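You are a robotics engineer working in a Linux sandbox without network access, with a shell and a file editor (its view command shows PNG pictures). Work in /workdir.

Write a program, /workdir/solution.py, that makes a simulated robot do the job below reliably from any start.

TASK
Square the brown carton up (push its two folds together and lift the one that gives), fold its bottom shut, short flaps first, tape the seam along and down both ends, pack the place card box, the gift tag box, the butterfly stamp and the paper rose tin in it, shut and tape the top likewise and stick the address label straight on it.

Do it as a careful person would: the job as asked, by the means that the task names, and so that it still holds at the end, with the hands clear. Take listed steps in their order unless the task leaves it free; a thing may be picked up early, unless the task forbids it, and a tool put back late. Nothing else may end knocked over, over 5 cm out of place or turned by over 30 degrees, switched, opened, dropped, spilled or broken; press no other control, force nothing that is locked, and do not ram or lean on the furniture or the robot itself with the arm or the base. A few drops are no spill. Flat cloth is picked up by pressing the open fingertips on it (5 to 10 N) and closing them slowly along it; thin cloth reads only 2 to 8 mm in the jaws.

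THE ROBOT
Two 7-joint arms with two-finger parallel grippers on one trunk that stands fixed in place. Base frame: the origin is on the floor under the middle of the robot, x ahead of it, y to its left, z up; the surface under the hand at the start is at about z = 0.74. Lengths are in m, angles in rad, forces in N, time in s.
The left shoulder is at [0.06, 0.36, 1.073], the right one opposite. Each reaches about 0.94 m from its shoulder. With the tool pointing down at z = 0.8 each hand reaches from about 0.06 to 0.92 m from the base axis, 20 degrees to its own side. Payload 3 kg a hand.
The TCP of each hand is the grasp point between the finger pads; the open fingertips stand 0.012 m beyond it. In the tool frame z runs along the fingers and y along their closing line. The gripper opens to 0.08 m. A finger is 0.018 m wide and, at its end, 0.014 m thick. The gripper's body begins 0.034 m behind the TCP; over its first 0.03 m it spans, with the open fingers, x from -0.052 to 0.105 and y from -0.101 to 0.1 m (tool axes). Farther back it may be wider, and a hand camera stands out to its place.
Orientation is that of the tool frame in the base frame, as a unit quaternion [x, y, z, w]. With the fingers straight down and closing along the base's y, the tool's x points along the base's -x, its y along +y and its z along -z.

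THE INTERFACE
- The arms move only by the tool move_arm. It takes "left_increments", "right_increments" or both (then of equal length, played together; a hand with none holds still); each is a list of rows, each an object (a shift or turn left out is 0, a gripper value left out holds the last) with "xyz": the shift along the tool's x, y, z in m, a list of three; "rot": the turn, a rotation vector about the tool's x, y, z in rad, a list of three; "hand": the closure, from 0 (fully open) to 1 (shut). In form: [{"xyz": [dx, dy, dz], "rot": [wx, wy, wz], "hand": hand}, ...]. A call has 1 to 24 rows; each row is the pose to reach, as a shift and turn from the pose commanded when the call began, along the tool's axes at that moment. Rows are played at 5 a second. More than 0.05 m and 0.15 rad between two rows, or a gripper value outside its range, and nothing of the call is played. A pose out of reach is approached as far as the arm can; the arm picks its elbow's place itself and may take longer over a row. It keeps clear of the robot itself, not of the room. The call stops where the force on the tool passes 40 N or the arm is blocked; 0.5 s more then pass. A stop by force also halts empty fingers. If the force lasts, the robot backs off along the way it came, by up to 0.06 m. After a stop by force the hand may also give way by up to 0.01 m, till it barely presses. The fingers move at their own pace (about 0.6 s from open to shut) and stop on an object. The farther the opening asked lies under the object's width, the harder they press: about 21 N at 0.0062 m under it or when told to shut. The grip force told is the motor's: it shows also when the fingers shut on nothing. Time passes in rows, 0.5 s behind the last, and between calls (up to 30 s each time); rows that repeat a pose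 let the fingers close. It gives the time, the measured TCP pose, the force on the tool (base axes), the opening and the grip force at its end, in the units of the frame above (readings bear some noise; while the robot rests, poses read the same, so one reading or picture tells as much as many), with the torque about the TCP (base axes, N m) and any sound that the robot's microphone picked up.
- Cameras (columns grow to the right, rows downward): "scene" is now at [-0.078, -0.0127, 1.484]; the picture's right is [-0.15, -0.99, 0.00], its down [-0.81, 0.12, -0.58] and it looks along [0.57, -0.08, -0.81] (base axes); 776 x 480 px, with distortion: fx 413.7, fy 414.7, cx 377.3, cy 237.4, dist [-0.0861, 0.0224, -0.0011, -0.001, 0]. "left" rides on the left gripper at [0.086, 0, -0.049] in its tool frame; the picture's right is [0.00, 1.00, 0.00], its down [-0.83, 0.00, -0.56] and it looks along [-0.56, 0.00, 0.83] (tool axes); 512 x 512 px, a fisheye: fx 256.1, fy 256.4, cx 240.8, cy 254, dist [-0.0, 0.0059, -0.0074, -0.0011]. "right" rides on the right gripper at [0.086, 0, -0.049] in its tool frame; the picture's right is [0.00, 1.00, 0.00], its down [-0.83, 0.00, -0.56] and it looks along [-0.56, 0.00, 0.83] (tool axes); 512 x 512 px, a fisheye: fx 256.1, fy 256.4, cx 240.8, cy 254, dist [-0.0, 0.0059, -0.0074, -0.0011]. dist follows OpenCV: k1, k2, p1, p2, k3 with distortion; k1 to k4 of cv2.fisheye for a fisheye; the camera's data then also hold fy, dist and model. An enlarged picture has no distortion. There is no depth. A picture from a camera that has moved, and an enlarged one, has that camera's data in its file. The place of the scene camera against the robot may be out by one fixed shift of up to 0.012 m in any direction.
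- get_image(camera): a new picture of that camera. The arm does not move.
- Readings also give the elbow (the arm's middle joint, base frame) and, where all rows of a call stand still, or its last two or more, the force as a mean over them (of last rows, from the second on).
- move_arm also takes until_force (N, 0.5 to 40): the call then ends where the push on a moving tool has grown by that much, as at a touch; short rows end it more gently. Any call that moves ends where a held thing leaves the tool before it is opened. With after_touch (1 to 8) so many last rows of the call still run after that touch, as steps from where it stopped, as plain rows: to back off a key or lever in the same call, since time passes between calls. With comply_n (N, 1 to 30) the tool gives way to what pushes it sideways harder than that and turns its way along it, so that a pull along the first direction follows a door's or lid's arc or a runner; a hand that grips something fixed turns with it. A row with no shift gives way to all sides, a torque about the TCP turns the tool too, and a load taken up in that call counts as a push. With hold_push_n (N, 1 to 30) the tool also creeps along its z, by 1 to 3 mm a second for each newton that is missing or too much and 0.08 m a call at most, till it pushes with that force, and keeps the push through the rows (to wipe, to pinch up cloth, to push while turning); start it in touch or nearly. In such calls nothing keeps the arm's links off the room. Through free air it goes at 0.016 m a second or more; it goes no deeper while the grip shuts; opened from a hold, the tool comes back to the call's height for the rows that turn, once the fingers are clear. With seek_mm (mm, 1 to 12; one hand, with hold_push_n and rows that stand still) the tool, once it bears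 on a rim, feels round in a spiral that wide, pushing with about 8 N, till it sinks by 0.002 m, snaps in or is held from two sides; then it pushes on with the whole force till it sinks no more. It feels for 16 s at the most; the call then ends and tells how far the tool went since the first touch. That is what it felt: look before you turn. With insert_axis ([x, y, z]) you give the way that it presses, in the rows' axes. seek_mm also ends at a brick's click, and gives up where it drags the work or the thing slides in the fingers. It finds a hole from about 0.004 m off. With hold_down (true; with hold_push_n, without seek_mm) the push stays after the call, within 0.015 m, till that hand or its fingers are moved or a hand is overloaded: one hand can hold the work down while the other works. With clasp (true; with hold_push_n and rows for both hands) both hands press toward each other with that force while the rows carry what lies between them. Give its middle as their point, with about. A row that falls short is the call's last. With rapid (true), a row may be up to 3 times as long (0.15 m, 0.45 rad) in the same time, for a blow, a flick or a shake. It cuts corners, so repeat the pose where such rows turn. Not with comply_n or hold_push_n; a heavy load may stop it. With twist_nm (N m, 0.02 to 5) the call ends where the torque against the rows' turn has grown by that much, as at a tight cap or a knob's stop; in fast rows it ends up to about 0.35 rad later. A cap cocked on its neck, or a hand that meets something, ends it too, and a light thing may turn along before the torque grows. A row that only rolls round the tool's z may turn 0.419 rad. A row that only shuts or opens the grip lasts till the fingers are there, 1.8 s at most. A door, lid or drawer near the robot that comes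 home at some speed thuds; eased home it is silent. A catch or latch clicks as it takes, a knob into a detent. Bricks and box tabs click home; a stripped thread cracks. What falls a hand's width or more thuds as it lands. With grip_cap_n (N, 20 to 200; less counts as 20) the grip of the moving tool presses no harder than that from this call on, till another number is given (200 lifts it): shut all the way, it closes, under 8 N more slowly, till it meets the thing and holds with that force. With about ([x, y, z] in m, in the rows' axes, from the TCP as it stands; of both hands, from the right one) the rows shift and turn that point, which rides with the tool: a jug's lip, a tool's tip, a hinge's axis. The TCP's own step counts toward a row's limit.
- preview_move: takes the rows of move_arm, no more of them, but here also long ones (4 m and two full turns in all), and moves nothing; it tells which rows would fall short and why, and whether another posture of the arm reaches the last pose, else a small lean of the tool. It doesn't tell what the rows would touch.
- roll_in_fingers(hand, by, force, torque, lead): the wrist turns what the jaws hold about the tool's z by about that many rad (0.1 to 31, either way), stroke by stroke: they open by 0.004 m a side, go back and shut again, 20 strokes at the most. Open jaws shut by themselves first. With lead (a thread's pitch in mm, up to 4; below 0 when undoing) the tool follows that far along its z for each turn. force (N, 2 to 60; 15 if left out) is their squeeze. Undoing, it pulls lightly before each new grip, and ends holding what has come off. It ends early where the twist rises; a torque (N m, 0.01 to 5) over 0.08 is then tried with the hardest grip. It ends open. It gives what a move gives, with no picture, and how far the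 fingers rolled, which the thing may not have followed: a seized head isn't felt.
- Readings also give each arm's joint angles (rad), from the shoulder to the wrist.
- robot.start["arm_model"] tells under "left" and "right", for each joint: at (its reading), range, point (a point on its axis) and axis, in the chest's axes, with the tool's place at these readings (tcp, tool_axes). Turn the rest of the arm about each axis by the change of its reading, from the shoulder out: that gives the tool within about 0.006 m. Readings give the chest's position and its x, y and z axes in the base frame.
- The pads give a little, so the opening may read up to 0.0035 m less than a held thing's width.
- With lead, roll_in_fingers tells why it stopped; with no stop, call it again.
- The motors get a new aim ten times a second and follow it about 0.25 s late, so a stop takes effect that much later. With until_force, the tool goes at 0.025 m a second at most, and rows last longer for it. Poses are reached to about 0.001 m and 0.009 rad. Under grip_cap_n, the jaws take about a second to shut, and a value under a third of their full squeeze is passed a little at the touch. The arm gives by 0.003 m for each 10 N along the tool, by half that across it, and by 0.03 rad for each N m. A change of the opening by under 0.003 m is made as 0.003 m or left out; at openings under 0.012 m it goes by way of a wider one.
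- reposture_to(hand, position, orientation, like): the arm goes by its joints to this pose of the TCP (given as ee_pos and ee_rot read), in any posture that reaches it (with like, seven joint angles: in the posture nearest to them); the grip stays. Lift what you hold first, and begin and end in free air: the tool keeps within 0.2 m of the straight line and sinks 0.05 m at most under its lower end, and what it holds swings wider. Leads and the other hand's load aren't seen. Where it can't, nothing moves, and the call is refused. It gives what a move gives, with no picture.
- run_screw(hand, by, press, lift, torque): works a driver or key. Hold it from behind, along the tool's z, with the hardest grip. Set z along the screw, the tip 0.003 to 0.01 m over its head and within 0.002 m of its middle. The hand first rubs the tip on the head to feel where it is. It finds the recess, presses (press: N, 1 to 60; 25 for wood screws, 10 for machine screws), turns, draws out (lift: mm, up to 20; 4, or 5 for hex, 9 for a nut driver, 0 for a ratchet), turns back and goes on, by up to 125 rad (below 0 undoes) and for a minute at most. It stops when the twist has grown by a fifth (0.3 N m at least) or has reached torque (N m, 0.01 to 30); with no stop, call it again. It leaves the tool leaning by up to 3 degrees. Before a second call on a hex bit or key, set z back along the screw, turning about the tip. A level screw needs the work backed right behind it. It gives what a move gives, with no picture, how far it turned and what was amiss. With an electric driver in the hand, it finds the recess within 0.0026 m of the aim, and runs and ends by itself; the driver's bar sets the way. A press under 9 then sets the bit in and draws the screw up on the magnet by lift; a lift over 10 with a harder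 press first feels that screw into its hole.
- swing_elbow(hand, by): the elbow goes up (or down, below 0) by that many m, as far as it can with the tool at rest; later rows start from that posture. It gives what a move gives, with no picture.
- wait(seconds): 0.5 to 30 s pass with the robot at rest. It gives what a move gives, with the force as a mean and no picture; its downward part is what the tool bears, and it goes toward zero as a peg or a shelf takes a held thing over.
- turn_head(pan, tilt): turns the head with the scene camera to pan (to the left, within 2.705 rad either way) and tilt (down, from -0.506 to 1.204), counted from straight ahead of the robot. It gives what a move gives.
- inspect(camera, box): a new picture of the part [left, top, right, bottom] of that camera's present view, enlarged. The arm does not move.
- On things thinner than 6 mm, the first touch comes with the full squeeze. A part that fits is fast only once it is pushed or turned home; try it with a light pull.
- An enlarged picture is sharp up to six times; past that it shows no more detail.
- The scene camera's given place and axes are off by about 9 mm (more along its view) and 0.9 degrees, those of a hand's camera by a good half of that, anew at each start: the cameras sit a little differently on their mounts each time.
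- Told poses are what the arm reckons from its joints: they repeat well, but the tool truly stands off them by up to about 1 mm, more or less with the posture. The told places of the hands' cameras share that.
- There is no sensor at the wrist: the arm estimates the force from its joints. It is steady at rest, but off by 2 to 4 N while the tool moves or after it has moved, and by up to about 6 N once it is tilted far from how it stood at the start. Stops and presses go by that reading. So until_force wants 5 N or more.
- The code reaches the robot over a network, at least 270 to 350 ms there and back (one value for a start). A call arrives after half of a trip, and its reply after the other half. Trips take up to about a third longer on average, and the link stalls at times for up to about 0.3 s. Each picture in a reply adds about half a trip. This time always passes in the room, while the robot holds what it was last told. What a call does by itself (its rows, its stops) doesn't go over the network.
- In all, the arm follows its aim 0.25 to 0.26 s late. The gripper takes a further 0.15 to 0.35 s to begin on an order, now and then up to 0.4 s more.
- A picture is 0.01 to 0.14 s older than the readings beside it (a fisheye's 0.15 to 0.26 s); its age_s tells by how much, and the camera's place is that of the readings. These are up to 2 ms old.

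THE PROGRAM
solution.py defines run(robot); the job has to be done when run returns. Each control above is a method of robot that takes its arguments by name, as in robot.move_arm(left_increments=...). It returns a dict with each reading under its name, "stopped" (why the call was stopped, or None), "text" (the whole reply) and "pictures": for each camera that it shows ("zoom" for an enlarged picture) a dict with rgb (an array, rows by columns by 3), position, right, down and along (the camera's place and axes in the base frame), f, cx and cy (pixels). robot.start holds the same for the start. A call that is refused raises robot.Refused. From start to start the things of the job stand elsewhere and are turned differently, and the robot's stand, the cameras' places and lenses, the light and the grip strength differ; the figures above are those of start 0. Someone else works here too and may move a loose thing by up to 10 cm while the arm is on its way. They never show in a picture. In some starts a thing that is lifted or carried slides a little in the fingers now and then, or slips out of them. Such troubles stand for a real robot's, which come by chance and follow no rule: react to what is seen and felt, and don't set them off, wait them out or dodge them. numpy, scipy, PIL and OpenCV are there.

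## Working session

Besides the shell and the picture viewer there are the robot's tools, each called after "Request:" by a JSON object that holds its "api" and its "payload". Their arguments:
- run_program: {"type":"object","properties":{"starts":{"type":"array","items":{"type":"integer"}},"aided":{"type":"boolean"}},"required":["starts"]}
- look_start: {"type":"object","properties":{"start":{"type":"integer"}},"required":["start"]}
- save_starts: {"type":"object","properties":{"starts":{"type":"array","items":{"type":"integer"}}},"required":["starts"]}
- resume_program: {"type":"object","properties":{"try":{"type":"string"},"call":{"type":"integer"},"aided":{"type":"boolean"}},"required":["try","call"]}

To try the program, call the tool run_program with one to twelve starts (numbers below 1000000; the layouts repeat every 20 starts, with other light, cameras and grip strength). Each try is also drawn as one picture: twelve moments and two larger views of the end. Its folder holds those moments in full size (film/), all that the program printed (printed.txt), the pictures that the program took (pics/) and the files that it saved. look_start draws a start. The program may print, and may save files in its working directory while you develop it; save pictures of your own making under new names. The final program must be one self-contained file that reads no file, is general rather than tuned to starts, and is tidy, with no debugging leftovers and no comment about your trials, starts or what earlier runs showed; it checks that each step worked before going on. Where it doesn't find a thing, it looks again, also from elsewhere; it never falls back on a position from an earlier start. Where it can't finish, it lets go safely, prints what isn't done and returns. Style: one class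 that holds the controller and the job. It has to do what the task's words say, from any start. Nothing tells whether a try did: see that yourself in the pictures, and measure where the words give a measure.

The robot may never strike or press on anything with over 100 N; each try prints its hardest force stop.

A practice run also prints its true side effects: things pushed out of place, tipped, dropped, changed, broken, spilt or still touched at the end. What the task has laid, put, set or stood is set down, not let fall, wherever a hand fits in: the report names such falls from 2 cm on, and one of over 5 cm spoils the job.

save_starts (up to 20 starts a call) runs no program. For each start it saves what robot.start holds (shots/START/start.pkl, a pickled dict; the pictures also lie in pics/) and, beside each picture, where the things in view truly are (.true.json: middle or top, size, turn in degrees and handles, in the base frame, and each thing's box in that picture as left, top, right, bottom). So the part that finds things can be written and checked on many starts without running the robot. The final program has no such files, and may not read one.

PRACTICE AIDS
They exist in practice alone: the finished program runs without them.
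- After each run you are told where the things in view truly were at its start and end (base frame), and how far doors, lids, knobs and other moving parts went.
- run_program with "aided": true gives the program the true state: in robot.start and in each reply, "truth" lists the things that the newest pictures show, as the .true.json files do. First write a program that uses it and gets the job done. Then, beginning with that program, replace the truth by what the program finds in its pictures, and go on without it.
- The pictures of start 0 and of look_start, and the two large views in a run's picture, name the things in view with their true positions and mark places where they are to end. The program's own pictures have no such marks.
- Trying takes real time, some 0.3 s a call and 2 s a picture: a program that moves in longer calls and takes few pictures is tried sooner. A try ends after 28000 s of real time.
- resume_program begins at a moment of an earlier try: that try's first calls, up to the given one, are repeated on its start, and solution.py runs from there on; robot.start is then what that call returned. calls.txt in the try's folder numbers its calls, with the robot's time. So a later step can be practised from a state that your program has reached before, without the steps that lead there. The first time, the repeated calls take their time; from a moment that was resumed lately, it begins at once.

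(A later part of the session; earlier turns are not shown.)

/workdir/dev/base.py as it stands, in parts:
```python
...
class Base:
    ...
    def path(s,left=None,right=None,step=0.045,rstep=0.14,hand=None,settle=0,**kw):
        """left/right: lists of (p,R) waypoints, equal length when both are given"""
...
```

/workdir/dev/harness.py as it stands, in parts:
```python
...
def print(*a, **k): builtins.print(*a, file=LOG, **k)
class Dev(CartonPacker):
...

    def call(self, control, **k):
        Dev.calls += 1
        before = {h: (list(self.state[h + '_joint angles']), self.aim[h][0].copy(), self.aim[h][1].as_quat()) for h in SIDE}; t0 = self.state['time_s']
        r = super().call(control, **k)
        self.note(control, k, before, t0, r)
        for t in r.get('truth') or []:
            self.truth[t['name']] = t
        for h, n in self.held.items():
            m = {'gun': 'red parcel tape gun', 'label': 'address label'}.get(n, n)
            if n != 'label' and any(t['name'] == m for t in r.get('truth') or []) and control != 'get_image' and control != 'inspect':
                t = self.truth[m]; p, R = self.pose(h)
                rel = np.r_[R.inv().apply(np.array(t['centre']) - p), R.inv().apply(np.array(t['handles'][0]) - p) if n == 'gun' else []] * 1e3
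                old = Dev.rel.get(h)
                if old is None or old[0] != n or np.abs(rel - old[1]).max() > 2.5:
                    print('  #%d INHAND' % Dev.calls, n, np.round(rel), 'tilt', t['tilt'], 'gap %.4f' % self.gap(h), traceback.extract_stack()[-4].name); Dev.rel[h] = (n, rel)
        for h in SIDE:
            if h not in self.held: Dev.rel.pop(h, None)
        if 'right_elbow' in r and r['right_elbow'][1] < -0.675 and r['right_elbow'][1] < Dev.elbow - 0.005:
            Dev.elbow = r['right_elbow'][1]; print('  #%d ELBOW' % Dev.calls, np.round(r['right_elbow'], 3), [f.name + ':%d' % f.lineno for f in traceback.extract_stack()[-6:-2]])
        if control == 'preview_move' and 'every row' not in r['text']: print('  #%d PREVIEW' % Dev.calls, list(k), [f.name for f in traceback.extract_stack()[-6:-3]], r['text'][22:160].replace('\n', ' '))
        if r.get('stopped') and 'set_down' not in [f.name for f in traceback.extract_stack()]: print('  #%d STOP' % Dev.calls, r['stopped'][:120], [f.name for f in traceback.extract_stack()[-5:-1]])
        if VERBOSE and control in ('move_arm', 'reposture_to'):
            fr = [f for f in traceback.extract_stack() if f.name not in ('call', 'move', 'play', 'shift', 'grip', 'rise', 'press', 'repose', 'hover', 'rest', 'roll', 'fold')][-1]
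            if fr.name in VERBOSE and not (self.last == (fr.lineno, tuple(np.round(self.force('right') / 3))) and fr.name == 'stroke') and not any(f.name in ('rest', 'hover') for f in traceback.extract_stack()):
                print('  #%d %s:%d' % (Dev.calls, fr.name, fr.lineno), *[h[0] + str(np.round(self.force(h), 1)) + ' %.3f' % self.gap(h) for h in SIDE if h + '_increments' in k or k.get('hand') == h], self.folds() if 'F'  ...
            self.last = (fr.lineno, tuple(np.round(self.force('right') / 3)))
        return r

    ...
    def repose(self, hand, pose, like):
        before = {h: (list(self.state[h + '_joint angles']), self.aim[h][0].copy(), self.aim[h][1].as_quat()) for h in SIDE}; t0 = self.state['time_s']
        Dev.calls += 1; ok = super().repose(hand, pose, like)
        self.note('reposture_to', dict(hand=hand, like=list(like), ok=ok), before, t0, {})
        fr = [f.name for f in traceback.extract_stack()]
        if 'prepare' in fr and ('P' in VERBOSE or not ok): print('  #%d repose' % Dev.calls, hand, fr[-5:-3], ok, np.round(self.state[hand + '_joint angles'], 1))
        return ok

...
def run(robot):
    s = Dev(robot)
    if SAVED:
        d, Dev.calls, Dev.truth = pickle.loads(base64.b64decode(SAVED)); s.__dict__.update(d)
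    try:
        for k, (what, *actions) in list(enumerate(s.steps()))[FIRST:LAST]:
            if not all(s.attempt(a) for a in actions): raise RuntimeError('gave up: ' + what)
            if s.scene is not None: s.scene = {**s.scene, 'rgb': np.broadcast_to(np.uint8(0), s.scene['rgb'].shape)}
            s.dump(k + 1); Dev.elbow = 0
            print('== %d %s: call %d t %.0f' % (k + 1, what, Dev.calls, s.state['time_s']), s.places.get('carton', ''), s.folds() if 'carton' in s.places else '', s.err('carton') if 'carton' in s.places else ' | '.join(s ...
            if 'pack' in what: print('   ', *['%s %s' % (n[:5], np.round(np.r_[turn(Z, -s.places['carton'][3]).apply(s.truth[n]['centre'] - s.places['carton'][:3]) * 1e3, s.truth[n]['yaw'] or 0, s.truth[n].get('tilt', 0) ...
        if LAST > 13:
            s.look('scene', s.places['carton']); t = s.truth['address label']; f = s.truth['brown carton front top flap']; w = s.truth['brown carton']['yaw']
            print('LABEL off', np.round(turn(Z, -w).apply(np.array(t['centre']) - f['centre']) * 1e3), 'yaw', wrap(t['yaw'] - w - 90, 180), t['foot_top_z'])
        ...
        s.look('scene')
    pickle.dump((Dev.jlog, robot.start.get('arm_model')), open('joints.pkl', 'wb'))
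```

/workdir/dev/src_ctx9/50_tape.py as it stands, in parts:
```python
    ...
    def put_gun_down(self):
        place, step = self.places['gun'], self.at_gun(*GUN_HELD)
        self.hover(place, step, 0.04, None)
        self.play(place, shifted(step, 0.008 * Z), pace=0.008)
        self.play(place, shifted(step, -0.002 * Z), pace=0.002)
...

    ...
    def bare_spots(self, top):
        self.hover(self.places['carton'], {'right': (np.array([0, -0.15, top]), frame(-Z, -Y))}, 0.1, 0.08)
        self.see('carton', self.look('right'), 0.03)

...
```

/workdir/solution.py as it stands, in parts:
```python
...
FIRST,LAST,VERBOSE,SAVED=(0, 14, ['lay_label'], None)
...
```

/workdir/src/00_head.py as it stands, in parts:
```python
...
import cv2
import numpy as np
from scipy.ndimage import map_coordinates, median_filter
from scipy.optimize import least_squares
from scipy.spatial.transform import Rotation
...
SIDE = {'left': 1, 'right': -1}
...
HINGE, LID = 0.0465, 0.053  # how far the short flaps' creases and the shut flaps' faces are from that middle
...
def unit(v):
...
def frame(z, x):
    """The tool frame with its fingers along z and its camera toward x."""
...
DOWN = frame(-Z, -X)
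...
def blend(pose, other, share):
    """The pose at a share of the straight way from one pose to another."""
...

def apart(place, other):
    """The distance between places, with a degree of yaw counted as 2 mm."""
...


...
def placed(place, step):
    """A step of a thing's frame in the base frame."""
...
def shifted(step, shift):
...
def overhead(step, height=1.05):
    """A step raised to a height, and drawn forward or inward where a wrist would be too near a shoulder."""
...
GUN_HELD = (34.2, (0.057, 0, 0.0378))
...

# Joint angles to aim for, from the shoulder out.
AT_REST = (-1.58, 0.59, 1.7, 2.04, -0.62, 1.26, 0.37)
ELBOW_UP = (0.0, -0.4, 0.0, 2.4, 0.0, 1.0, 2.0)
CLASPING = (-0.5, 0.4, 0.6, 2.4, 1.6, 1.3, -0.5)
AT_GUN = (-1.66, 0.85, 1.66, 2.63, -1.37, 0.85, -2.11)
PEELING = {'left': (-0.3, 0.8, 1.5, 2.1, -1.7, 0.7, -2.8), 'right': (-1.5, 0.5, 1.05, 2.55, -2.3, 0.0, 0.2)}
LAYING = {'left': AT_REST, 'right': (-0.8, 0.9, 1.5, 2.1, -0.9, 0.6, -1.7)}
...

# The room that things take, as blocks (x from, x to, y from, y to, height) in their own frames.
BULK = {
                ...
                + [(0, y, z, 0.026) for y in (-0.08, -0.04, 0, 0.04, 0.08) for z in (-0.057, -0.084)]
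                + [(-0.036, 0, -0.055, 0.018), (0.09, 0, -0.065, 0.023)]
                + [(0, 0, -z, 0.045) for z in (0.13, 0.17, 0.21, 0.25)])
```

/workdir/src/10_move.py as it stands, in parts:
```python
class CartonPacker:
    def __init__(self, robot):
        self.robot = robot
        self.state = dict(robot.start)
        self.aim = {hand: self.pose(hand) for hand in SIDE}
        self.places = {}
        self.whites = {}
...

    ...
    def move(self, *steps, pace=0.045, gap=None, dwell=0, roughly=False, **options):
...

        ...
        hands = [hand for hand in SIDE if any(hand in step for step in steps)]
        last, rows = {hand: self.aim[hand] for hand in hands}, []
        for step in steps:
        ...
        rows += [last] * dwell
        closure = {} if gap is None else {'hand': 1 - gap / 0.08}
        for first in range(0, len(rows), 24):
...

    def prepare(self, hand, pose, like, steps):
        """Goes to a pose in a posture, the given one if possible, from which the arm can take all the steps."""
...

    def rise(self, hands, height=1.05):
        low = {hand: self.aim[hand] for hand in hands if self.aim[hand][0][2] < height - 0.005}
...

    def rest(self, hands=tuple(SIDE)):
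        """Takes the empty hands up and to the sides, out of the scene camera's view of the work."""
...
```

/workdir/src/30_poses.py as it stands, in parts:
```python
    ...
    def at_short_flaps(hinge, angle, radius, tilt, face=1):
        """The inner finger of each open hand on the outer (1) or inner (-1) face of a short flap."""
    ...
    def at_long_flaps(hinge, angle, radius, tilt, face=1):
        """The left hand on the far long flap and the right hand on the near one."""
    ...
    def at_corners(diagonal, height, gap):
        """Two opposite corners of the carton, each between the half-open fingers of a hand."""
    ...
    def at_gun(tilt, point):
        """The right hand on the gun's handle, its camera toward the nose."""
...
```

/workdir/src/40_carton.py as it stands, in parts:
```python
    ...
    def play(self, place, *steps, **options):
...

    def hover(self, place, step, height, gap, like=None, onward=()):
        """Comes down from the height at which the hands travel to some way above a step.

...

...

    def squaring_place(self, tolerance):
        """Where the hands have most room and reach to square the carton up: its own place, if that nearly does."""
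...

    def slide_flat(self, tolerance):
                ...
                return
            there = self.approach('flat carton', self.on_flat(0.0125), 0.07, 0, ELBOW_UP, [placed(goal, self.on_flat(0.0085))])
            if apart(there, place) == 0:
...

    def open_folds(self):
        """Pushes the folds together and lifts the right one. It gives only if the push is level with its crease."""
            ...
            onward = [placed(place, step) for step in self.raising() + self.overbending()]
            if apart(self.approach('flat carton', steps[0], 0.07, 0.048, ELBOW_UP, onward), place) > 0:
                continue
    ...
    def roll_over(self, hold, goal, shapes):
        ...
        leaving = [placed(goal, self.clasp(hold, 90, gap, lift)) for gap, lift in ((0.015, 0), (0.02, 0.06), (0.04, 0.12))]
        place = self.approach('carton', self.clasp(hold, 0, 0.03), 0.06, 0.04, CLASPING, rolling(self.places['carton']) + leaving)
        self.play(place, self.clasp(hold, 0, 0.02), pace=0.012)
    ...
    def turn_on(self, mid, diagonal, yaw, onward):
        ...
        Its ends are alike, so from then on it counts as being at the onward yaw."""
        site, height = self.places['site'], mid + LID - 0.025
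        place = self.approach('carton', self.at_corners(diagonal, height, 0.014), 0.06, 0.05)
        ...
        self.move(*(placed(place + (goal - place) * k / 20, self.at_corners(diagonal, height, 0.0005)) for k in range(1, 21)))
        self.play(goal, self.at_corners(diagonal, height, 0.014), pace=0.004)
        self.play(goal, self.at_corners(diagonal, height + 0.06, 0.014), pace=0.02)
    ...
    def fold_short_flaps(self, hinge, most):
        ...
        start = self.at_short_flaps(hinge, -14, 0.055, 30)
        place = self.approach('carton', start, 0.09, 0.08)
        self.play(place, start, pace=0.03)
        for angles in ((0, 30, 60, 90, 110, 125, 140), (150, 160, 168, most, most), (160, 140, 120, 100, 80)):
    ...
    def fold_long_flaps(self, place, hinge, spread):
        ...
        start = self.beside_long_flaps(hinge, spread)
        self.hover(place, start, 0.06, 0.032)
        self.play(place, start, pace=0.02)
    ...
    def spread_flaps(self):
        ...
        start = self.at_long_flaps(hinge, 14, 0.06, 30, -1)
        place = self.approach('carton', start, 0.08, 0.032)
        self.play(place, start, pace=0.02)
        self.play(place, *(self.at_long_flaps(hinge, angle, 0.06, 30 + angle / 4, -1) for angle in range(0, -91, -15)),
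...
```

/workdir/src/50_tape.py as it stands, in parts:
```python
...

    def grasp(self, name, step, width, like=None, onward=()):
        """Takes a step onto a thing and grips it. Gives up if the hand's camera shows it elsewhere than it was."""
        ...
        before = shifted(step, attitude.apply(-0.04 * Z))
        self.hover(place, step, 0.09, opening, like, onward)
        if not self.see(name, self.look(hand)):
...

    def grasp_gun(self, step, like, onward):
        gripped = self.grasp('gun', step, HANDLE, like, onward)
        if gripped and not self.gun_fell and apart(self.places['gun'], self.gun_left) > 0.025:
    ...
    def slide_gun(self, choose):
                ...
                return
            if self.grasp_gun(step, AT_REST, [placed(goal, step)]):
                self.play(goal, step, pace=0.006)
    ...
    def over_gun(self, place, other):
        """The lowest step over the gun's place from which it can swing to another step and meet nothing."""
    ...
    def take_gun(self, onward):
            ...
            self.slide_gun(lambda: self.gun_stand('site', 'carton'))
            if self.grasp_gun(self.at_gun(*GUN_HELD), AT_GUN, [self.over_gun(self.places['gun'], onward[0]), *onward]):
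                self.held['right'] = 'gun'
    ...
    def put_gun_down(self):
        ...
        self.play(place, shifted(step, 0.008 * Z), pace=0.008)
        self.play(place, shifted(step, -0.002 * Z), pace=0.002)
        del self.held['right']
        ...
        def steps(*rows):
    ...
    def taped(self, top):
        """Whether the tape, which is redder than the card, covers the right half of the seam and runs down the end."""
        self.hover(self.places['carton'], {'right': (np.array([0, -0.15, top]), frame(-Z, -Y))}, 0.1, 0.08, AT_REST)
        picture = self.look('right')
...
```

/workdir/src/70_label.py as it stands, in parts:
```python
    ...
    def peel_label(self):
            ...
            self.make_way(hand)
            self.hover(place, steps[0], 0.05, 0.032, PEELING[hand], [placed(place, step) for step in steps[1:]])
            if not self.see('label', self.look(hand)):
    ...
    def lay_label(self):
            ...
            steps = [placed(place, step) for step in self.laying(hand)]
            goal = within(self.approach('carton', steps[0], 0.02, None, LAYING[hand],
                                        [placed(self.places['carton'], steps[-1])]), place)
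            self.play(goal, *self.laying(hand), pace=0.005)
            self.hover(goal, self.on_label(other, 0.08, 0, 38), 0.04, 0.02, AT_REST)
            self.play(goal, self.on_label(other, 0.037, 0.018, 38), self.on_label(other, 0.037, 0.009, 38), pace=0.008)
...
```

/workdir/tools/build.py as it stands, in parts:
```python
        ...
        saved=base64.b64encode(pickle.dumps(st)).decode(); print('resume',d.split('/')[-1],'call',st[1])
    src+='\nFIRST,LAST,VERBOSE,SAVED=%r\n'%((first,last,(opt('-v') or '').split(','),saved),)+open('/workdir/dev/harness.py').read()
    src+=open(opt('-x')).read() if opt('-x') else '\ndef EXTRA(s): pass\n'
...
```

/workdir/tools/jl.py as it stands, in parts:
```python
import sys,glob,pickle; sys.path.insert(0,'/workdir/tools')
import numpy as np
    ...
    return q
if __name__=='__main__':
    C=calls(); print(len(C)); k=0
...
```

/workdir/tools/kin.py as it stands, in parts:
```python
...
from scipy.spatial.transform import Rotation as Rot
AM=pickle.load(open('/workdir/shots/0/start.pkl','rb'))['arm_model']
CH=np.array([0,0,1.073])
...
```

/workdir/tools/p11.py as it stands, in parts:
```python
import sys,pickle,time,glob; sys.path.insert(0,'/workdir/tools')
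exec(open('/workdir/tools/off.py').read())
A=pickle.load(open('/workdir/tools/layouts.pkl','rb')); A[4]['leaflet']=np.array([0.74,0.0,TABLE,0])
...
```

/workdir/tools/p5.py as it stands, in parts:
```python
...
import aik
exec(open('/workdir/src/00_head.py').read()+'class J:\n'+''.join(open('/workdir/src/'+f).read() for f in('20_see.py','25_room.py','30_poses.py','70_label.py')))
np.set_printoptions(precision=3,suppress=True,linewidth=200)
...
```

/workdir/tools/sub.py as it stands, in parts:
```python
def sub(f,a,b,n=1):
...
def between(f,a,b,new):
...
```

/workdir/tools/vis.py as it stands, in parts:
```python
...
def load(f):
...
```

View /tmp/m.png

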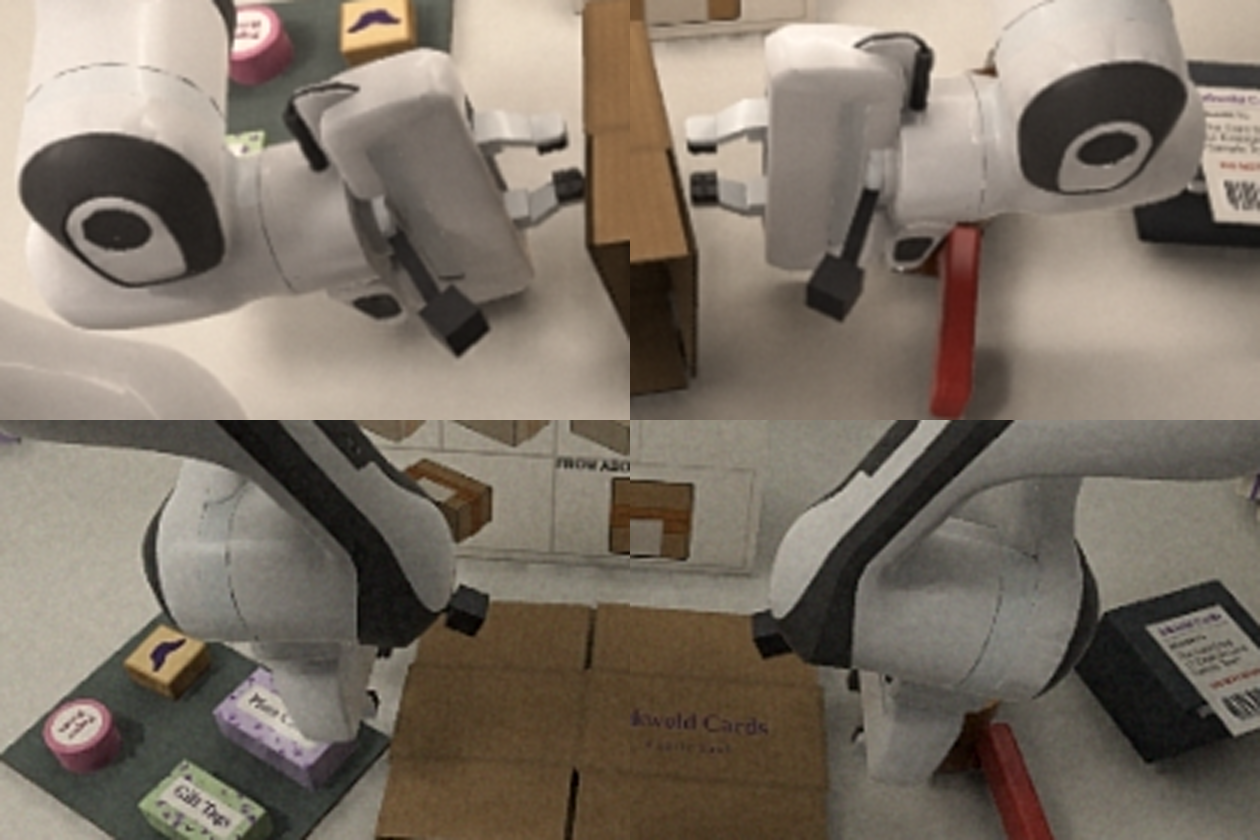

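```bash
cd /workdir; cp -r src dev/src_ctx11; cat tools/sub.py; cat src/20_see.py src/22_find.py; python3 -c "import scipy,numpy;print(scipy.__version__,numpy.__version__)"; nproc
```

```text
def sub(f,a,b,n=1):
    p=('/workdir/src/' if f[0].isdigit() else '/workdir/')+f; s=open(p).read(); assert a in s,(f,a); open(p,'w').write(s.replace(a,b) if n==0 else s.replace(a,b,n))
def between(f,a,b,new):
    p=('/workdir/src/' if f[0].isdigit() else '/workdir/')+f; s=open(p).read(); i=s.index(a); j=s.index(b,i+1) if b else len(s); open(p,'w').write(s[:i]+new+s[j:])
    # ------------------------------------------------------------------ seeing

    @staticmethod
    def project(picture, points):
        """Columns and rows at which points of the base frame show."""
        rays = points - picture['position']
        x, y, z = (rays @ picture[axis] for axis in AXES)
        k = picture.get('dist')
        if picture.get('model') == 'fisheye':
            r = np.hypot(x, y) + 1e-9
            t = np.arctan2(r, z)
            t2 = t * t
            gain = t * (1 + t2 * (k[0] + t2 * (k[1] + t2 * (k[2] + t2 * k[3])))) / r
            x, y = x * gain, y * gain
        else:
            x, y = x / np.maximum(z, 1e-3), y / np.maximum(z, 1e-3)
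            if k is not None:
                r2 = np.minimum(x * x + y * y, 2.0)
                gain = 1 + r2 * (k[0] + r2 * (k[1] + r2 * k[4]))
                x, y = (x * gain + 2 * k[2] * x * y + k[3] * (r2 + 2 * x * x),
                        y * gain + k[2] * (r2 + 2 * y * y) + 2 * k[3] * x * y)
        return np.array([picture['cx'] + picture['f'] * x, picture['cy'] + picture.get('fy', picture['f']) * y])

    def sample(self, picture, image, points):
        columns, rows = self.project(picture, points)
        return map_coordinates(image, [rows, columns], order=1, mode='nearest')

    def white_of(self, picture):
        """The colour that the table has in this picture."""
        grid = np.array([[x, y, TABLE] for x in np.arange(0.35, 0.85, 0.01) for y in np.arange(-0.7, 0.7, 0.01)])
        columns, rows = np.round(self.project(picture, grid)).astype(int)
        height, width = picture['rgb'].shape[:2]
        seen = (columns >= 0) & (columns < width) & (rows >= 0) & (rows < height)
        pixels = picture['rgb'][rows[seen], columns[seen]].astype(np.float32)
        pixels = pixels[(pixels.max(1) < 252) & (pixels.min(1) > 0.72 * pixels.max(1))]
        return np.median(pixels[pixels.sum(1) >= np.median(pixels.sum(1))], axis=0)

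    @staticmethod
    def layer(picture, colour):
        """An image that rises by about 1 across the border of a patch of that colour."""
        rgb = cv2.GaussianBlur(picture['rgb'].astype(np.float32), (0, 0), 0.7) / picture['white']
        value = rgb.mean(2)
        if colour in ('light', 'dark'):
            light = np.log(value + 0.25) / 0.6
            return cv2.morphologyEx(light, cv2.MORPH_CLOSE, np.ones((5, 5))) if colour == 'light' else -light
        hue, saturation = HUES[colour]
        red, green, blue = np.moveaxis(rgb, 2, 0)
        chroma = (red - (green + blue) / 2 + 0.866j * (green - blue)) * np.exp(-1j * np.radians(hue)) / (value + 0.1)
        return np.clip((chroma.real - 1.6 * np.abs(chroma.imag)) / saturation, 0, 1)

    def fit(self, picture, look, place, span, step=0.008):
        """Moves an outline within span of a place, in ever finer steps, to where it borders its colour best.

        Returns that place and the share of the outline that the picture bears out."""
        colour, outline = look
        image, rim = self.layer(picture, colour), self.places.get('table edge')
        place, span = np.array(place, float), np.array(span, float)
        radius = np.hypot(outline[:, 0], outline[:, 1]).max()
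        pixel = np.linalg.norm(place[:3] + outline[:, :3].mean(0) - picture['position']) / picture['f']
        slack = max(min(step, 0.005), pixel)

        def scores(places, depth):
            spin = np.exp(1j * np.radians(places[:, 3:]))
            points = (outline[:, 0] + 1j * outline[:, 1]) * spin + places[:, :1] + 1j * places[:, 1:2]
            normals = (outline[:, 3] + 1j * outline[:, 4]) * spin
            facing = ((complex(*picture['position'][:2]) - points) / normals).real > 0
            points = np.dstack([points.real, points.imag, outline[:, 2] - facing * outline[:, 6] + places[:, 2:3]])
            normals = depth * np.dstack([normals.real, normals.imag, outline[:, 5] + 0 * normals.real])
            rise = self.sample(picture, image, points - normals) - self.sample(picture, image, points + normals)
            if colour == 'brown' and rim is not None:  # the table's front is brown as well
                rise *= (points + normals - rim[:3]) @ heading(rim[3]) > 0.002
            return np.clip(rise, -1, 1).mean(1)

        while step > 0.0002:
            steps = np.array([step, step, step, np.degrees(step / radius)])
            axes = [np.arange(-n, n + 1) * s for n, s in zip(np.ceil(span / steps - 1e-6), steps)]
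            places = place + np.stack(np.meshgrid(*axes), -1).reshape(-1, 4)
            batches = np.array_split(places, len(places) // 4000 + 1)
            depths = {max(0.8 * step, pixel), max(0.8 * step, slack)}
            place = places[np.argmax(np.concatenate([sum(scores(batch, depth) for depth in depths) for batch in batches]))]
            span, step = np.where(span > 0, 1.5 * steps, 0), step / 2
        return place, scores(place[None], max(0.003, 2 * pixel))[0]

    def look(self, camera, near=None):
        """A picture with its camera's place put right; the scene camera's is enlarged if a place is given."""
        if near is None:
            picture = dict(self.call('get_image', camera=camera)['pictures'][camera])
        else:
            columns, rows = self.project(self.scene, near[:3] + 0.1 * Z)
            height, width = self.scene['rgb'].shape[:2]
            left, top = int(np.clip(columns - 150, 0, width - 300)), int(np.clip(rows - 110, 0, height - 220))
            picture = dict(self.call('inspect', camera=camera, box=[left, top, left + 300, top + 220])['pictures']['zoom'])
        shift, spin = self.mounts[camera]
        picture['position'] = picture['position'] + (self.pose(camera)[1].apply(shift) if camera in SIDE else shift)
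        picture.update({axis: spin.apply(picture[axis]) for axis in AXES})
        if camera not in self.whites:
            self.whites[camera] = self.white_of(picture)
        picture['white'] = self.whites[camera]
        if camera == 'scene' and near is None:
            self.scene = picture
        return picture

    def silhouette(self, picture, corners):
        """The outline that the carton shows in a picture if it has these corners."""
        place, rows = self.places['carton'], []
        eye = turn(Z, -place[3]).apply(picture['position'] - place[:3])
        ring = corners[cv2.convexHull(np.float32(self.project(picture, spot(place, corners)).T), returnPoints=False).ravel()]
        for start, end in zip(ring, np.roll(ring, -1, axis=0)):
            normal = unit(np.cross(end - start, start - eye))
            normal *= np.sign(normal @ (start - corners.mean(0)))
            count = int(np.linalg.norm(end - start) / 0.012)
            rows += [[*point, *normal, 0] for point in np.linspace(start, end, count + 2)[1:-1]]
        return 'brown', np.array(rows)

    def see(self, name, picture, reach=0.12, shown=1.0):
        """Finds a thing near where it was, else within reach of there. Tells whether it shows.

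        shown is the share of it that is expected to be in view."""
        turned, least = SEARCH[name]
        looks = [self.silhouette(picture, shape) for shape in self.shapes] if name == 'carton' else [LOOKS[name]]

        def near(place):
            return max((self.fit(picture, look, place, (0.015, 0.015, 0, min(turned, 8)), 0.005) for look in looks),
                       key=lambda fitted: fitted[1])

        place, score = near(self.places[name])
        if score < 0.65 or apart(place, self.places[name]) > 0.014:
            look = looks[len(looks) // 2]
            step = 0.005 + 0.045 * np.hypot(look[1][:, 0], look[1][:, 1]).max()
            other, better = near(self.fit(picture, look, self.places[name], (reach, reach, 0, turned), step)[0])
            if better > score + 0.03:
                place, score = other, better
        if score >= least * shown:
            self.places[name] = place
        return score >= least * shown

    def view(self, hand, name):
        """The step from which a hand's camera looks down on a thing."""
        middle = spot(self.places[name], LOOKS[name][1][:, :3].mean(0) if name in LOOKS else (0, 0, 0))
        return {hand: (np.array([max(middle[0] + 0.03, 0.42), middle[1], 0.94 if name in LOOKS else 1.1]), DOWN)}

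    def find(self, name):
        """Finds a thing with the scene camera, and failing that with the hands drawn aside or from above."""
        if self.see(name, self.look('scene', self.places[name])):
            return self.places[name]
        self.rest()
        if not self.see(name, self.look('scene'), 0.2):
            hand = 'left' if self.places[name][1] > 0.05 else 'right'
            self.move(shifted(self.view(hand, name), 0.12 * Z))
            shows = self.see(name, self.look(hand), 0.2)
            self.rest()
            if not shows:
                raise RuntimeError(f'the {name} is not to be seen')
        return self.places[name]

    def find_stray(self):
        """Finds what has slipped out of a hand, however it is turned, on the table or on the board."""
        name, picture = self.stray, self.look('scene')
        span = (0.25, 0.25, 0, 180 if name == 'gun' else SEARCH[name][0])
        place = self.places[name] = self.fit(picture, LOOKS[name], self.places[name], span, 0.012 if name == 'gun' else 0.008)[0]
        if name in GOODS and self.room(np.zeros((1, 4)), place[None], ['board'])[0] < 0:
            place[2] += BULK['board'][0][4]
        self.find(name)
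        self.stray, self.gun_fell = None, self.gun_fell or name == 'gun'

    def calibrate_hand(self, hand, earlier):
        """Finds how a hand's camera sits on its mount from the open fingers' pads, which stay dark in two pictures."""
        picture, (point, attitude) = self.look(hand), self.pose(hand)
        picture['rgb'] = np.maximum(picture['rgb'], earlier['rgb'])
        picture.update({axis: attitude.inv().apply(picture[axis]) for axis in AXES},
                       position=attitude.inv().apply(picture['position'] - point))
        place, score = self.fit(picture, LOOKS['finger pads'], np.zeros(4), (0.014, 0.011, 0.014, 0), 0.001)
        if score < 0.6:
            raise RuntimeError(f'the {hand} finger pads do not show')
        self.mounts[hand] = (self.mounts[hand][0] - place[:3], Rotation.identity())

    def calibrate_scene(self, names):
        """Shifts and turns the scene camera until it shows these things where the hands' cameras found them."""
        picture, true, shown = self.look('scene'), [], []
        for name in names:
            place, score = self.fit(picture, LOOKS[name], self.places[name], (0.04, 0.04, 0, 3), 0.005)
            if score >= SEARCH[name][1]:
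                points = LOOKS[name][1][::4, :3] if name not in GOODS else [(0, 0, GOODS[name][2])] * 3
                true.append(spot(self.places[name], points))
                shown.append(self.project(picture, spot(place, points)))

        def misses(mount):
            moved = {**picture, **{axis: Rotation.from_rotvec(mount[3:]).apply(picture[axis]) for axis in AXES},
                     'position': picture['position'] + mount[:3]}
            return np.append(self.project(moved, np.vstack(true)) - np.hstack(shown), mount / 0.012)

        mount = least_squares(misses, np.zeros(6), x_scale=0.01, loss='soft_l1').x
        self.mounts['scene'] = (mount[:3], Rotation.from_rotvec(mount[3:]))

    def sweep(self):
        """Finds all things in one picture of the scene, each where it belongs beside the flat carton."""
        picture, missing = self.look('scene'), []
        self.places['flat carton'] = np.array([0.5, 0.1, TABLE, 0])
        for name, beside, offset, reach in (
                ('flat carton', 'flat carton', (0, 0, 0), 0.3), ('gun', 'flat carton', (-0.05, -0.38, 0), 0.2),
                ('feeder', 'flat carton', (0, -0.56, 0), 0.22), ('board', 'flat carton', (0.07, 0.33, 0), 0.2),
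                ('leaflet', 'flat carton', (0.24, -0.05, 0), 0.16), ('table edge', 'flat carton', (-0.17, 0, 0), 0.1),
                *((name, 'board', (0, 0, 0.006), 0.2) for name in GOODS)):
            self.places[name] = np.append(self.places[beside][:3] + offset, 0)
            if not self.see(name, picture, reach):
                missing.append(name)
        self.places['label'] = max((self.fit(picture, LOOKS['label'], self.places['feeder'] + (0, 0, 0, quarter),
                                             (0.02, 0.02, 0, 12), 0.005) for quarter in (-90, 0, 90)),
                                   key=lambda found: found[1])[0]
        return missing

    def survey(self):
        """Finds all things from afar, measures them from close by and calibrates the cameras."""
        self.call('turn_head', pan=0.0, tilt=0.95)
        self.rest()
        missing = self.sweep()
        for name in missing:
            self.find(name)
        earlier = {hand: self.look(hand) for hand in SIDE}
        views = {**self.view('left', 'board'), **self.view('right', 'gun')}
        self.move({hand: (np.append(point[:2], 1.08), DOWN) for hand, (point, _) in views.items()}, views, gap=0.08)
        measured = []
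        for hand, names in (('left', ('board', *GOODS)), ('right', ('gun', 'label'))):
            self.calibrate_hand(hand, earlier[hand])
            picture = self.look(hand)
            measured += [name for name in names if self.see(name, picture, 0.12)]
        self.move(shifted(views, 0.1 * Z), self.view('right', 'flat carton'))
        if self.see('flat carton', self.look('right')):
            measured.append('flat carton')
        self.rest()
        self.calibrate_scene(measured)
        picture = self.look('scene')
        for name in set(self.places) - set(measured):
            self.see(name, picture, 0.04)
        self.places['feeder'] = self.places['label']
        self.gun_home = self.gun_left = self.places['gun']

1.16.1 2.3.5
2
```

```bash
cd /workdir; cat > /tmp/e.py <<'E'
exec(open('/workdir/tools/sub.py').read())
between('00_head.py',"# Joint angles to aim for","# The room that things take","""# The joint angles at rest, from the shoulder out, and the leeway at a joint's limit that is as good as any more.
AT_REST = (-1.58, 0.59, 1.7, 2.04, -0.62, 1.26, 0.37)
LEEWAY = 0.35

""")
sub('00_head.py',"""                + [(-0.036, 0, -0.055, 0.018), (0.09, 0, -0.065, 0.023)]
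""","""                + [(-0.036, 0, -0.055, 0.018), (0.09, 0, -0.065, 0.023)]
                + [(0, y, -0.128, 0.028) for y in (-0.075, -0.05, 0.05, 0.075)]
""")
sub('00_head.py',"""def apart(place, other):""",'''def rows_through(start, steps, pace=0.045):
    """Rows that take the hands from one step through others in straight lines, by pace m at the most."""
    last, rows = start, []
    for step in steps:
        goal = {**last, **step}
        count = max(1, *(int(np.ceil(max(np.linalg.norm(goal[hand][0] - point) / pace,
                                         (attitude.inv() * goal[hand][1]).magnitude() / 0.14)))
                         for hand, (point, attitude) in last.items()))
        rows += [{hand: blend(last[hand], goal[hand], k / count) for hand in start} for k in range(1, count + 1)]
        last = rows[-1]
    return rows


def apart(place, other):''')
sub('00_head.py',"""        self.state = dict(robot.start)
""","""        self.state = dict(robot.start)
        self.arms = robot.start['arm_model']
""")
between('10_move.py',"        last, rows = {hand: self.aim[hand] for hand in hands}, []","        closure =","""        rows = rows_through({hand: self.aim[hand] for hand in hands}, steps, pace)
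        rows += rows[-1:] * dwell
""")
between('10_move.py',"    def prepare(","    def rise(",'''    def toward(self, hand, joints, pose):
        """Brings rows of joint angles nearer to a pose by the least change, as the robot does.

        Also tells what leeway each had: at the joints' limits, and to keep the elbow up, out of view and off walls."""
        arm = self.arms[hand]
        spin, shift, points, axes = np.eye(3), np.array(self.state['chest position']), [], []
        for point, axis, angles in zip(arm['point'], arm['axis'], (joints - arm['at']).T):
            points.append(shift + spin @ point)
            axes.append(spin @ unit(axis))
            spin = spin @ Rotation.from_rotvec(np.outer(angles, unit(axis))).as_matrix()
            shift = points[-1] - spin @ point
        tcp, attitude = shift + spin @ arm['tcp'], Rotation.from_matrix(spin @ np.transpose(arm['tool_axes']))
        miss = np.c_[pose[0] - tcp, (pose[1] * attitude.inv()).as_rotvec()]
        slopes = np.stack([np.hstack(np.broadcast_arrays(np.cross(axis, tcp - point), axis))
                           for point, axis in zip(points, axes)], 1)
        change = (slopes @ np.linalg.solve(slopes.swapaxes(1, 2) @ slopes + 1e-4 * np.eye(6), miss[..., None]))[..., 0]
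        (low, high), (_, y, z) = np.transpose(arm['range']), points[3].T
        leeway = np.c_[joints - low, high - joints, 3 * (SIDE[hand] * y - 0.15), 3 * (y + 0.72), 3 * (z - 1.05),
                       1 - 20 * np.linalg.norm(miss, axis=1)].min(1)
        return joints + change / np.maximum(np.abs(change).max(1, keepdims=True) / 0.5, 1), leeway

    def leeway(self, hand, joints, pose, steps):
        """The least leeway that the arm has on its way from a pose through the steps, for each posture to start in."""
        least = np.full(len(joints), LEEWAY)
        for row in rows_through({hand: pose}, [step for step in steps if hand in step]):
            joints, leeway = self.toward(hand, self.toward(hand, joints, row[hand])[0], row[hand])
            least = np.minimum(least, leeway)
        return least

    def prepare(self, hand, pose, steps):
        """Goes to a pose in another posture if the arm has too little leeway to take the steps from there as it is."""
        now = np.array([self.state[f'{hand}_joint angles']])
        as_it_is = self.leeway(hand, now, self.aim[hand], [{hand: pose}, *steps])[0]
        if as_it_is > LEEWAY - 0.1:
            return
        low, high = np.transpose(self.arms[hand]['range'])
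        postures = np.random.default_rng(0).uniform(low, high, (400, 7))
        for _ in range(25):
            postures, leeway = self.toward(hand, np.clip(postures, low, high), pose)
        postures = postures[leeway > 0]
        leeway = self.leeway(hand, postures, pose, [{hand: pose}, *steps])
        for k in np.argsort(0.015 * np.abs(postures - now).sum(1) - leeway)[:12]:
            if leeway[k] < as_it_is + 0.03 or self.repose(hand, pose, postures[k]):
                return

''')
between('40_carton.py',"    def hover(","    def squaring_place(",'''    def hover(self, place, step, height, gap, onward=()):
        """Comes down to some way above a step, in a posture in which the arms can take it and the onward ones."""
        goal = placed(place, shifted(step, height * Z))
        above = overhead(goal)
        self.rise(goal)
        for hand in goal:
            self.prepare(hand, above[hand], [goal, placed(place, step), *onward])
        self.move(above, above, goal, gap=gap)

    def approach(self, name, step, height, gap, onward=()):
        """Hovers over a thing and looks whether it is still there; if not, finds it anew and comes again."""
        hidden = False
        for _ in range(4):
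            place = self.places[name]
            self.hover(place, step, height, gap, onward)
            shows = self.see(name, self.look('scene', place), shown=0.5)
            if apart(self.places[name], place) < 0.014 and (shows or hidden):
                self.places[name] = place
                return place
            self.rest()
            self.places[name] = place
            hidden = apart(self.find(name), place) < 0.014
        raise RuntimeError(f'the {name} does not stay in one place')

''')
sub('40_carton.py',"0.07, 0, ELBOW_UP, [","0.07, 0, [")
sub('40_carton.py',"0.07, 0.048, ELBOW_UP, onward","0.07, 0.048, onward")
sub('40_carton.py',"0.06, 0.04, CLASPING, rolling","0.06, 0.04, rolling")
between('40_carton.py',"        site, height = self.places['site'], mid + LID - 0.025","        self.play(goal, self.at_corners(diagonal, height, 0.014), pace=0.004)","""        def turning(start):
            return [placed(start + (goal - start) * k / 20, self.at_corners(diagonal, height, 0.0005)) for k in range(21)]

        site, height = self.places['site'], mid + LID - 0.025
        goal = site + (0, 0, 0, yaw)
        place = self.approach('carton', self.at_corners(diagonal, height, 0.014), 0.06, 0.05, turning(self.places['carton']))
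        self.play(place, self.at_corners(diagonal, height, 0.014), pace=0.02)
        self.move(turning(place)[0], pace=0.004)
        self.move(*turning(place)[1:])
""")
sub('40_carton.py',"""        place = self.approach('carton', start, 0.09, 0.08)
""","""        onward = [placed(self.places['carton'], self.at_short_flaps(hinge, 180, 0.038, -3))]
        place = self.approach('carton', start, 0.09, 0.08, onward)
""")
sub('40_carton.py',"self.hover(place, start, 0.06, 0.032)","self.hover(place, start, 0.06, 0.032, [placed(place, self.at_long_flaps(hinge, 100, 0.037, 30))])")
sub('40_carton.py',"""        place = self.approach('carton', start, 0.08, 0.032)
""","""        onward = [placed(self.places['carton'], self.at_long_flaps(hinge, -90, 0.06, 7, -1))]
        place = self.approach('carton', start, 0.08, 0.032, onward)
""")
sub('50_tape.py',"width, like=None, onward=()","width, onward=()"); sub('50_tape.py',"0.09, opening, like, onward","0.09, opening, onward")
sub('50_tape.py',"def grasp_gun(self, step, like, onward)","def grasp_gun(self, step, onward)"); sub('50_tape.py',"HANDLE, like, onward","HANDLE, onward")
sub('50_tape.py',"self.grasp_gun(step, AT_REST, [","self.grasp_gun(step, [")
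sub('50_tape.py',"""            if self.grasp_gun(self.at_gun(*GUN_HELD), AT_GUN, [self.over_gun(self.places['gun'], onward[0]), *onward]):""",
"""            place, step = self.places['gun'], self.at_gun(*GUN_HELD)
            back = [self.over_gun(place, onward[-1]), placed(place, step)]
            if self.grasp_gun(step, [self.over_gun(place, onward[0]), *onward, *back]):""")
sub('50_tape.py',"0.1, 0.08, AT_REST)","0.1, 0.08)")
sub('50_tape.py',"self.play(place, shifted(step, -0.002 * Z), pace=0.002)","self.play(place, shifted(step, -0.002 * Z), pace=0.002, until_force=14)")
sub('70_label.py',"0.05, 0.032, PEELING[hand], [","0.05, 0.032, [")
sub('70_label.py',"""0.02, None, LAYING[hand],
                                        [placed(self.places['carton'], steps[-1])]), place)""","""0.02, None, [placed(self.places['carton'], steps[-1])]), place)""")
sub('70_label.py',"0.04, 0.02, AT_REST)","0.04, 0.02)")
sub('dev/harness.py',"""    def call(self, control, **k):""","""    def prepare(self, hand, pose, steps):
        self.leeways = []; n = Dev.calls; super().prepare(hand, pose, steps)
        now = np.array([self.state[hand + '_joint angles']]); a = self.leeways[0]; fr = [f.name for f in traceback.extract_stack() if f.name not in ('hover', 'approach', 'prepare', 'grasp', 'grasp_gun')][-1]
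        b = self.leeway(hand, now, self.aim[hand], [{hand: pose}, *steps])[0] if Dev.calls > n else a
        if b < 0.12 or 'P' in VERBOSE and Dev.calls > n: print('  #%d LEEWAY' % Dev.calls, fr, hand, '%.2f -> %.2f (best %.2f)' % (a, b, max(self.leeways[:2])), now[0].round(1))

    def leeway(self, *a):
        r = super().leeway(*a); self.leeways.append(r.max(initial=-9)); return r

    def call(self, control, **k):""")
sub('dev/harness.py',"if 'prepare' in fr and ('P' in VERBOSE or not ok):","if 'prepare' in fr and not ok:")
sub('dev/harness.py',"""    s = Dev(robot)
""","""    if 'arm_model' not in robot.start: robot.start['arm_model'] = pickle.loads(base64.b64decode(SAVED))[0]['arms']
    s = Dev(robot)
""")
sub('tools/build.py',"        import numpy as np\n","        import numpy as np\n        st[0].setdefault('arms',pickle.load(open(d+'/joints.pkl','rb'))[1] if glob.glob(d+'/joints.pkl') else pickle.load(open('/workdir/shots/0/start.pkl','rb'))['arm_model'])\n")
E
python3 /tmp/e.py; grep -n "ELBOW_UP\|CLASPING\|AT_GUN\|PEELING\|LAYING\|POSTURES" src/*
cat > tools/ksim.py <<'E'
"""offline kinematic run: ksim.py [layout ...] [-v] [-s first last]"""
import sys,traceback; sys.path.insert(0,'/workdir/tools')
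exec(open('/workdir/tools/off.py').read())
ST=pickle.load(open('/workdir/shots/0/start.pkl','rb'))
class K(CartonPacker):
    def where(s): return [f.name for f in traceback.extract_stack() if f.name not in ('hover','approach','prepare','grasp','grasp_gun','where','move','play','shift','rise','roll','fold','grip','repose','press')][-1]
    def pose(s,h): return s.aim[h]
    def force(s,h): return np.zeros(3)
    def gap(s,h): return s.width
    def grasp(s,name,step,width,*a,**k): s.width=width; return super().grasp(name,step,width,*a,**k)
    def look(s,*a,**k): return None
    def see(s,name,*a,**k): return not (name=='label' and s.held)
    def find(s,name): return s.places[name]
    def squeeze(s,p): s.sq=6-getattr(s,'sq',6); return s.sq if s.where()!='open_folds' or traceback.extract_stack()[-2].line.startswith('free') else 6
    def press(s,h,d,f,most): s.shift([h],0.012*d); return 0.012
    def taped(s,top):
        s.hover(s.places['carton'], {'right': (np.array([0, -0.15, top]), frame(-Z, -Y))}, 0.1, 0.08); s.tp=not getattr(s,'tp',True); return s.tp
    def leave(s,place,shapes,doubt=0.014): s.sq=6; super().leave(place,shapes,doubt)
    def move(s,*steps,pace=0.045,roughly=False,**k):
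        for h in SIDE:
            if not any(h in st for st in steps): continue
            q=np.array([s.state[h+'_joint angles']]); worst=9; low,high=np.transpose(s.arms[h]['range'])
            for row in rows_through({h:s.aim[h]},[st for st in steps if h in st]):
                for _ in range(3): q,l=s.toward(h,q,row[h])
                m=np.minimum(q-low,high-q).min()
                if m<worst: worst,wq=m,q[0]
            s.aim[h]=row[h]; s.state[h+'_joint angles']=q[0]; w=s.where()
            if worst<0.1 and not roughly and (w,h) not in s.said: s.said.add((w,h)); print('   !',w,h[0],'%.2f'%worst,wq.round(1))
        return True
    def repose(s,h,pose,like):
        q=np.array([like],float)
        for _ in range(12): q,l=s.toward(h,q,pose)
        s.jump=np.abs(q[0]-s.state[h+'_joint angles']).max(); s.n+=1
        s.aim[h]=pose; s.state[h+'_joint angles']=q[0]; return True
    def leeway(s,*a): r=super().leeway(*a); s.ls.append(r.max(initial=-9)); return r
    def prepare(s,h,pose,steps):
        s.ls=[]; s.jump=0; super().prepare(h,pose,steps); a=s.ls[0]; best=max(s.ls); q=np.array([s.state[h+'_joint angles']])
        b=s.leeway(h,q,s.aim[h],[{h:pose},*steps])[0] if s.jump else a
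        if b<0.12 or '-v' in sys.argv and s.jump: print('   ',s.where(),h[0],'%.2f -> %.2f (%.2f)'%(a,b,best),q[0].round(1))
def start(k):
    d=[d for d in sorted(glob.glob('/workdir/runs/0[789]*_start*')+glob.glob('/workdir/runs/1*_start*')) if int(d.split('start')[-1])%20==k and glob.glob(d+'/state_1.pkl')][-1]
    s=K.__new__(K); s.__dict__.update(pickle.load(open(d+'/state_1.pkl','rb'))[0]); s.arms=ST['arm_model']; s.state={'chest position':ST['chest position']}; s.said=set(); s.n=0
    s.aim={h:(np.array([0.6,0.4*SIDE[h],1.08]),DOWN) for h in SIDE}
    for h in SIDE: s.state[h+'_joint angles']=np.array(AT_REST)
    return s
if __name__=='__main__':
    for k in [int(a) for a in sys.argv[1:] if a.isdigit()] or range(20):
        s=start(k); t=time.time(); print('layout',k)
        for what,*acts in s.steps()[1:]:
            for a in acts:
                try: a()
                except RuntimeError as e: print('   ERR',what,e)
        if '-v' in sys.argv: print('   %.0f s'%(time.time()-t),s.n,'reposes')
E
python3 tools/ksim.py 2 -v
```

```text
src/10_move.py:126:        for posture in (like, *(other for other in POSTURES if other != like)):
src/40_carton.py:49:            there = self.approach('flat carton', self.on_flat(0.0125), 0.07, 0, ELBOW_UP, [placed(goal, self.on_flat(0.0085))])
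src/40_carton.py:70:            if apart(self.approach('flat carton', steps[0], 0.07, 0.048, ELBOW_UP, onward), place) > 0:
src/40_carton.py:130:        place = self.approach('carton', self.clasp(hold, 0, 0.03), 0.06, 0.04, CLASPING, rolling(self.places['carton']) + leaving)
src/50_tape.py:77:            if self.grasp_gun(self.at_gun(*GUN_HELD), AT_GUN, [self.over_gun(self.places['gun'], onward[0]), *onward]):
src/70_label.py:18:            self.hover(place, steps[0], 0.05, 0.032, PEELING[hand], [placed(place, step) for step in steps[1:]])
src/70_label.py:53:            goal = within(self.approach('carton', steps[0], 0.02, None, LAYING[hand],
layout 2Traceback (most recent call last):
  File "/tmp/e.py", line 25, in <module>
    sub('00_head.py',"""        self.state = dict(robot.start)
    ~~~^^^^^^^^^^^^^^^^^^^^^^^^^^^^^^^^^^^^^^^^^^^^^^^^^^^^^^^
    ""","""        self.state = dict(robot.start)
    ^^^^^^^^^^^^^^^^^^^^^^^^^^^^^^^^^^^^^^^^^^^^^
            self.arms = robot.start['arm_model']
            ^^^^^^^^^^^^^^^^^^^^^^^^^^^^^^^^^^^^
    """)
    ^^^^
  File "<string>", line 2, in sub
AssertionError: ('00_head.py', '        self.state = dict(robot.start)\n')
Traceback (most recent call last):
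  File "/workdir/tools/ksim.py", line 51, in <module>
    try: a()
         ~^^
  File "<string>", line 884, in square_up
  File "<string>", line 861, in open_folds
  File "<string>", line 844, in slide_flat
NameError: name 'ELBOW_UP' is not defined
```

```bash
cd /workdir; cp dev/src_ctx11/* src/; sed -i "s/^sub('00_head.py',\"\"\"        self.state = dict/sub('10_move.py',\"\"\"        self.state = dict/" /tmp/e.py; python3 /tmp/e.py; grep -n "ELBOW_UP\|CLASPING\|AT_GUN\|PEELING\|LAYING\|POSTURES" src/*; python3 tools/ksim.py 2 -v
```

```text
layout 2
    slide_flat l -0.21 -> 0.15 (0.15) [-1.1  1.1  1.8  2.1 -1.   1.5 -3.4]
    slide_flat r -0.52 -> 0.25 (0.25) [ 0.6  0.2 -0.2  1.8  0.1  1.1  1.6]
    open_folds l 0.06 -> 0.35 (0.35) [ 0.1 -0.2  0.1  2.3  0.2  1.   1.7]
    open_folds r -0.08 -> 0.02 (0.04) [-2.1  0.2  2.4  2.3  0.   0.9  1.9]
   ! square_up r 0.06 [-1.9 -0.6  2.6  1.9  0.4  0.8  2. ]
    roll_over l -0.04 -> 0.35 (0.35) [-1.5  0.6  1.6  2.5  1.3  0.9 -0.1]
    roll_over r -0.06 -> 0.35 (0.35) [-1.4  0.6  1.6  2.4  1.3  0.9 -0.1]
    fold_long_flaps r -0.01 -> 0.24 (0.24) [ 0.6  0.1  0.4  2.  -0.4  1.   1.5]
    take_gun r -0.05 -> -0.05 (-0.03) [-1.8  0.5  2.1  2.4 -0.5  1.1  0.5]
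   ! stroke r 0.08 [-1.3  1.6  1.3  2.2 -0.3  1.4 -3.1]
   ! taped r 0.07 [-1.2 -0.3  1.2  2.2 -2.5 -0.5 -0.6]
    taped r -1.05 -> 0.35 (0.35) [-1.1  0.3  1.8  2.2 -0.3  1.  -0.4]
    take_gun r -2.80 -> -0.03 (-0.03) [-1.8  0.9  2.   2.6 -1.5  0.8 -2.1]
    taped r -1.09 -> 0.35 (0.35) [-0.6 -0.2  1.2  2.2  0.2  1.  -0.8]
    roll_over l 0.15 -> 0.35 (0.35) [-1.5  1.   1.5  2.3  0.6  1.1  0.3]
    roll_over r -0.28 -> 0.35 (0.35) [-1.4  0.5  1.9  2.6  2.1  0.7 -0.5]
    roll_over l -0.16 -> 0.32 (0.32) [-1.3 -0.3  1.   2.7  1.5  1.9 -1. ]
    roll_over r -0.35 -> 0.35 (0.35) [-1.5  0.6  1.8  2.7  1.7  0.9 -1.1]
    spread_flaps r -0.03 -> 0.21 (0.21) [ 0.6  0.2  0.4  2.  -0.7  0.9  1.6]
    fold_long_flaps r -0.23 -> 0.15 (0.15) [ 0.4  0.2  0.6  1.9 -0.1  1.1  1.3]
    take_gun r -2.84 -> -0.08 (-0.08) [-1.8  0.8  2.   2.6 -1.4  0.7 -2.1]
    taped r -1.15 -> 0.35 (0.35) [-1.   0.1  1.6  2.1 -0.1  1.  -0.6]
    take_gun r -2.84 -> -0.08 (-0.08) [-1.8  0.8  2.   2.6 -1.4  0.7 -2.1]
    taped r -1.15 -> 0.35 (0.35) [-1.   0.1  1.6  2.1 -0.1  1.  -0.6]
    peel_label r 0.14 -> 0.19 (0.25) [-2.3  0.9  1.9  2.6 -1.3  0.6 -1. ]
    lay_label l 0.13 -> 0.35 (0.35) [-1.1  1.   1.6  2.  -0.4  1.  -1.2]
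    smooth_label r -0.82 -> 0.35 (0.35) [-0.2  1.   1.4  1.5 -1.   1.5 -3.3]
   31 s 60 reposes
```

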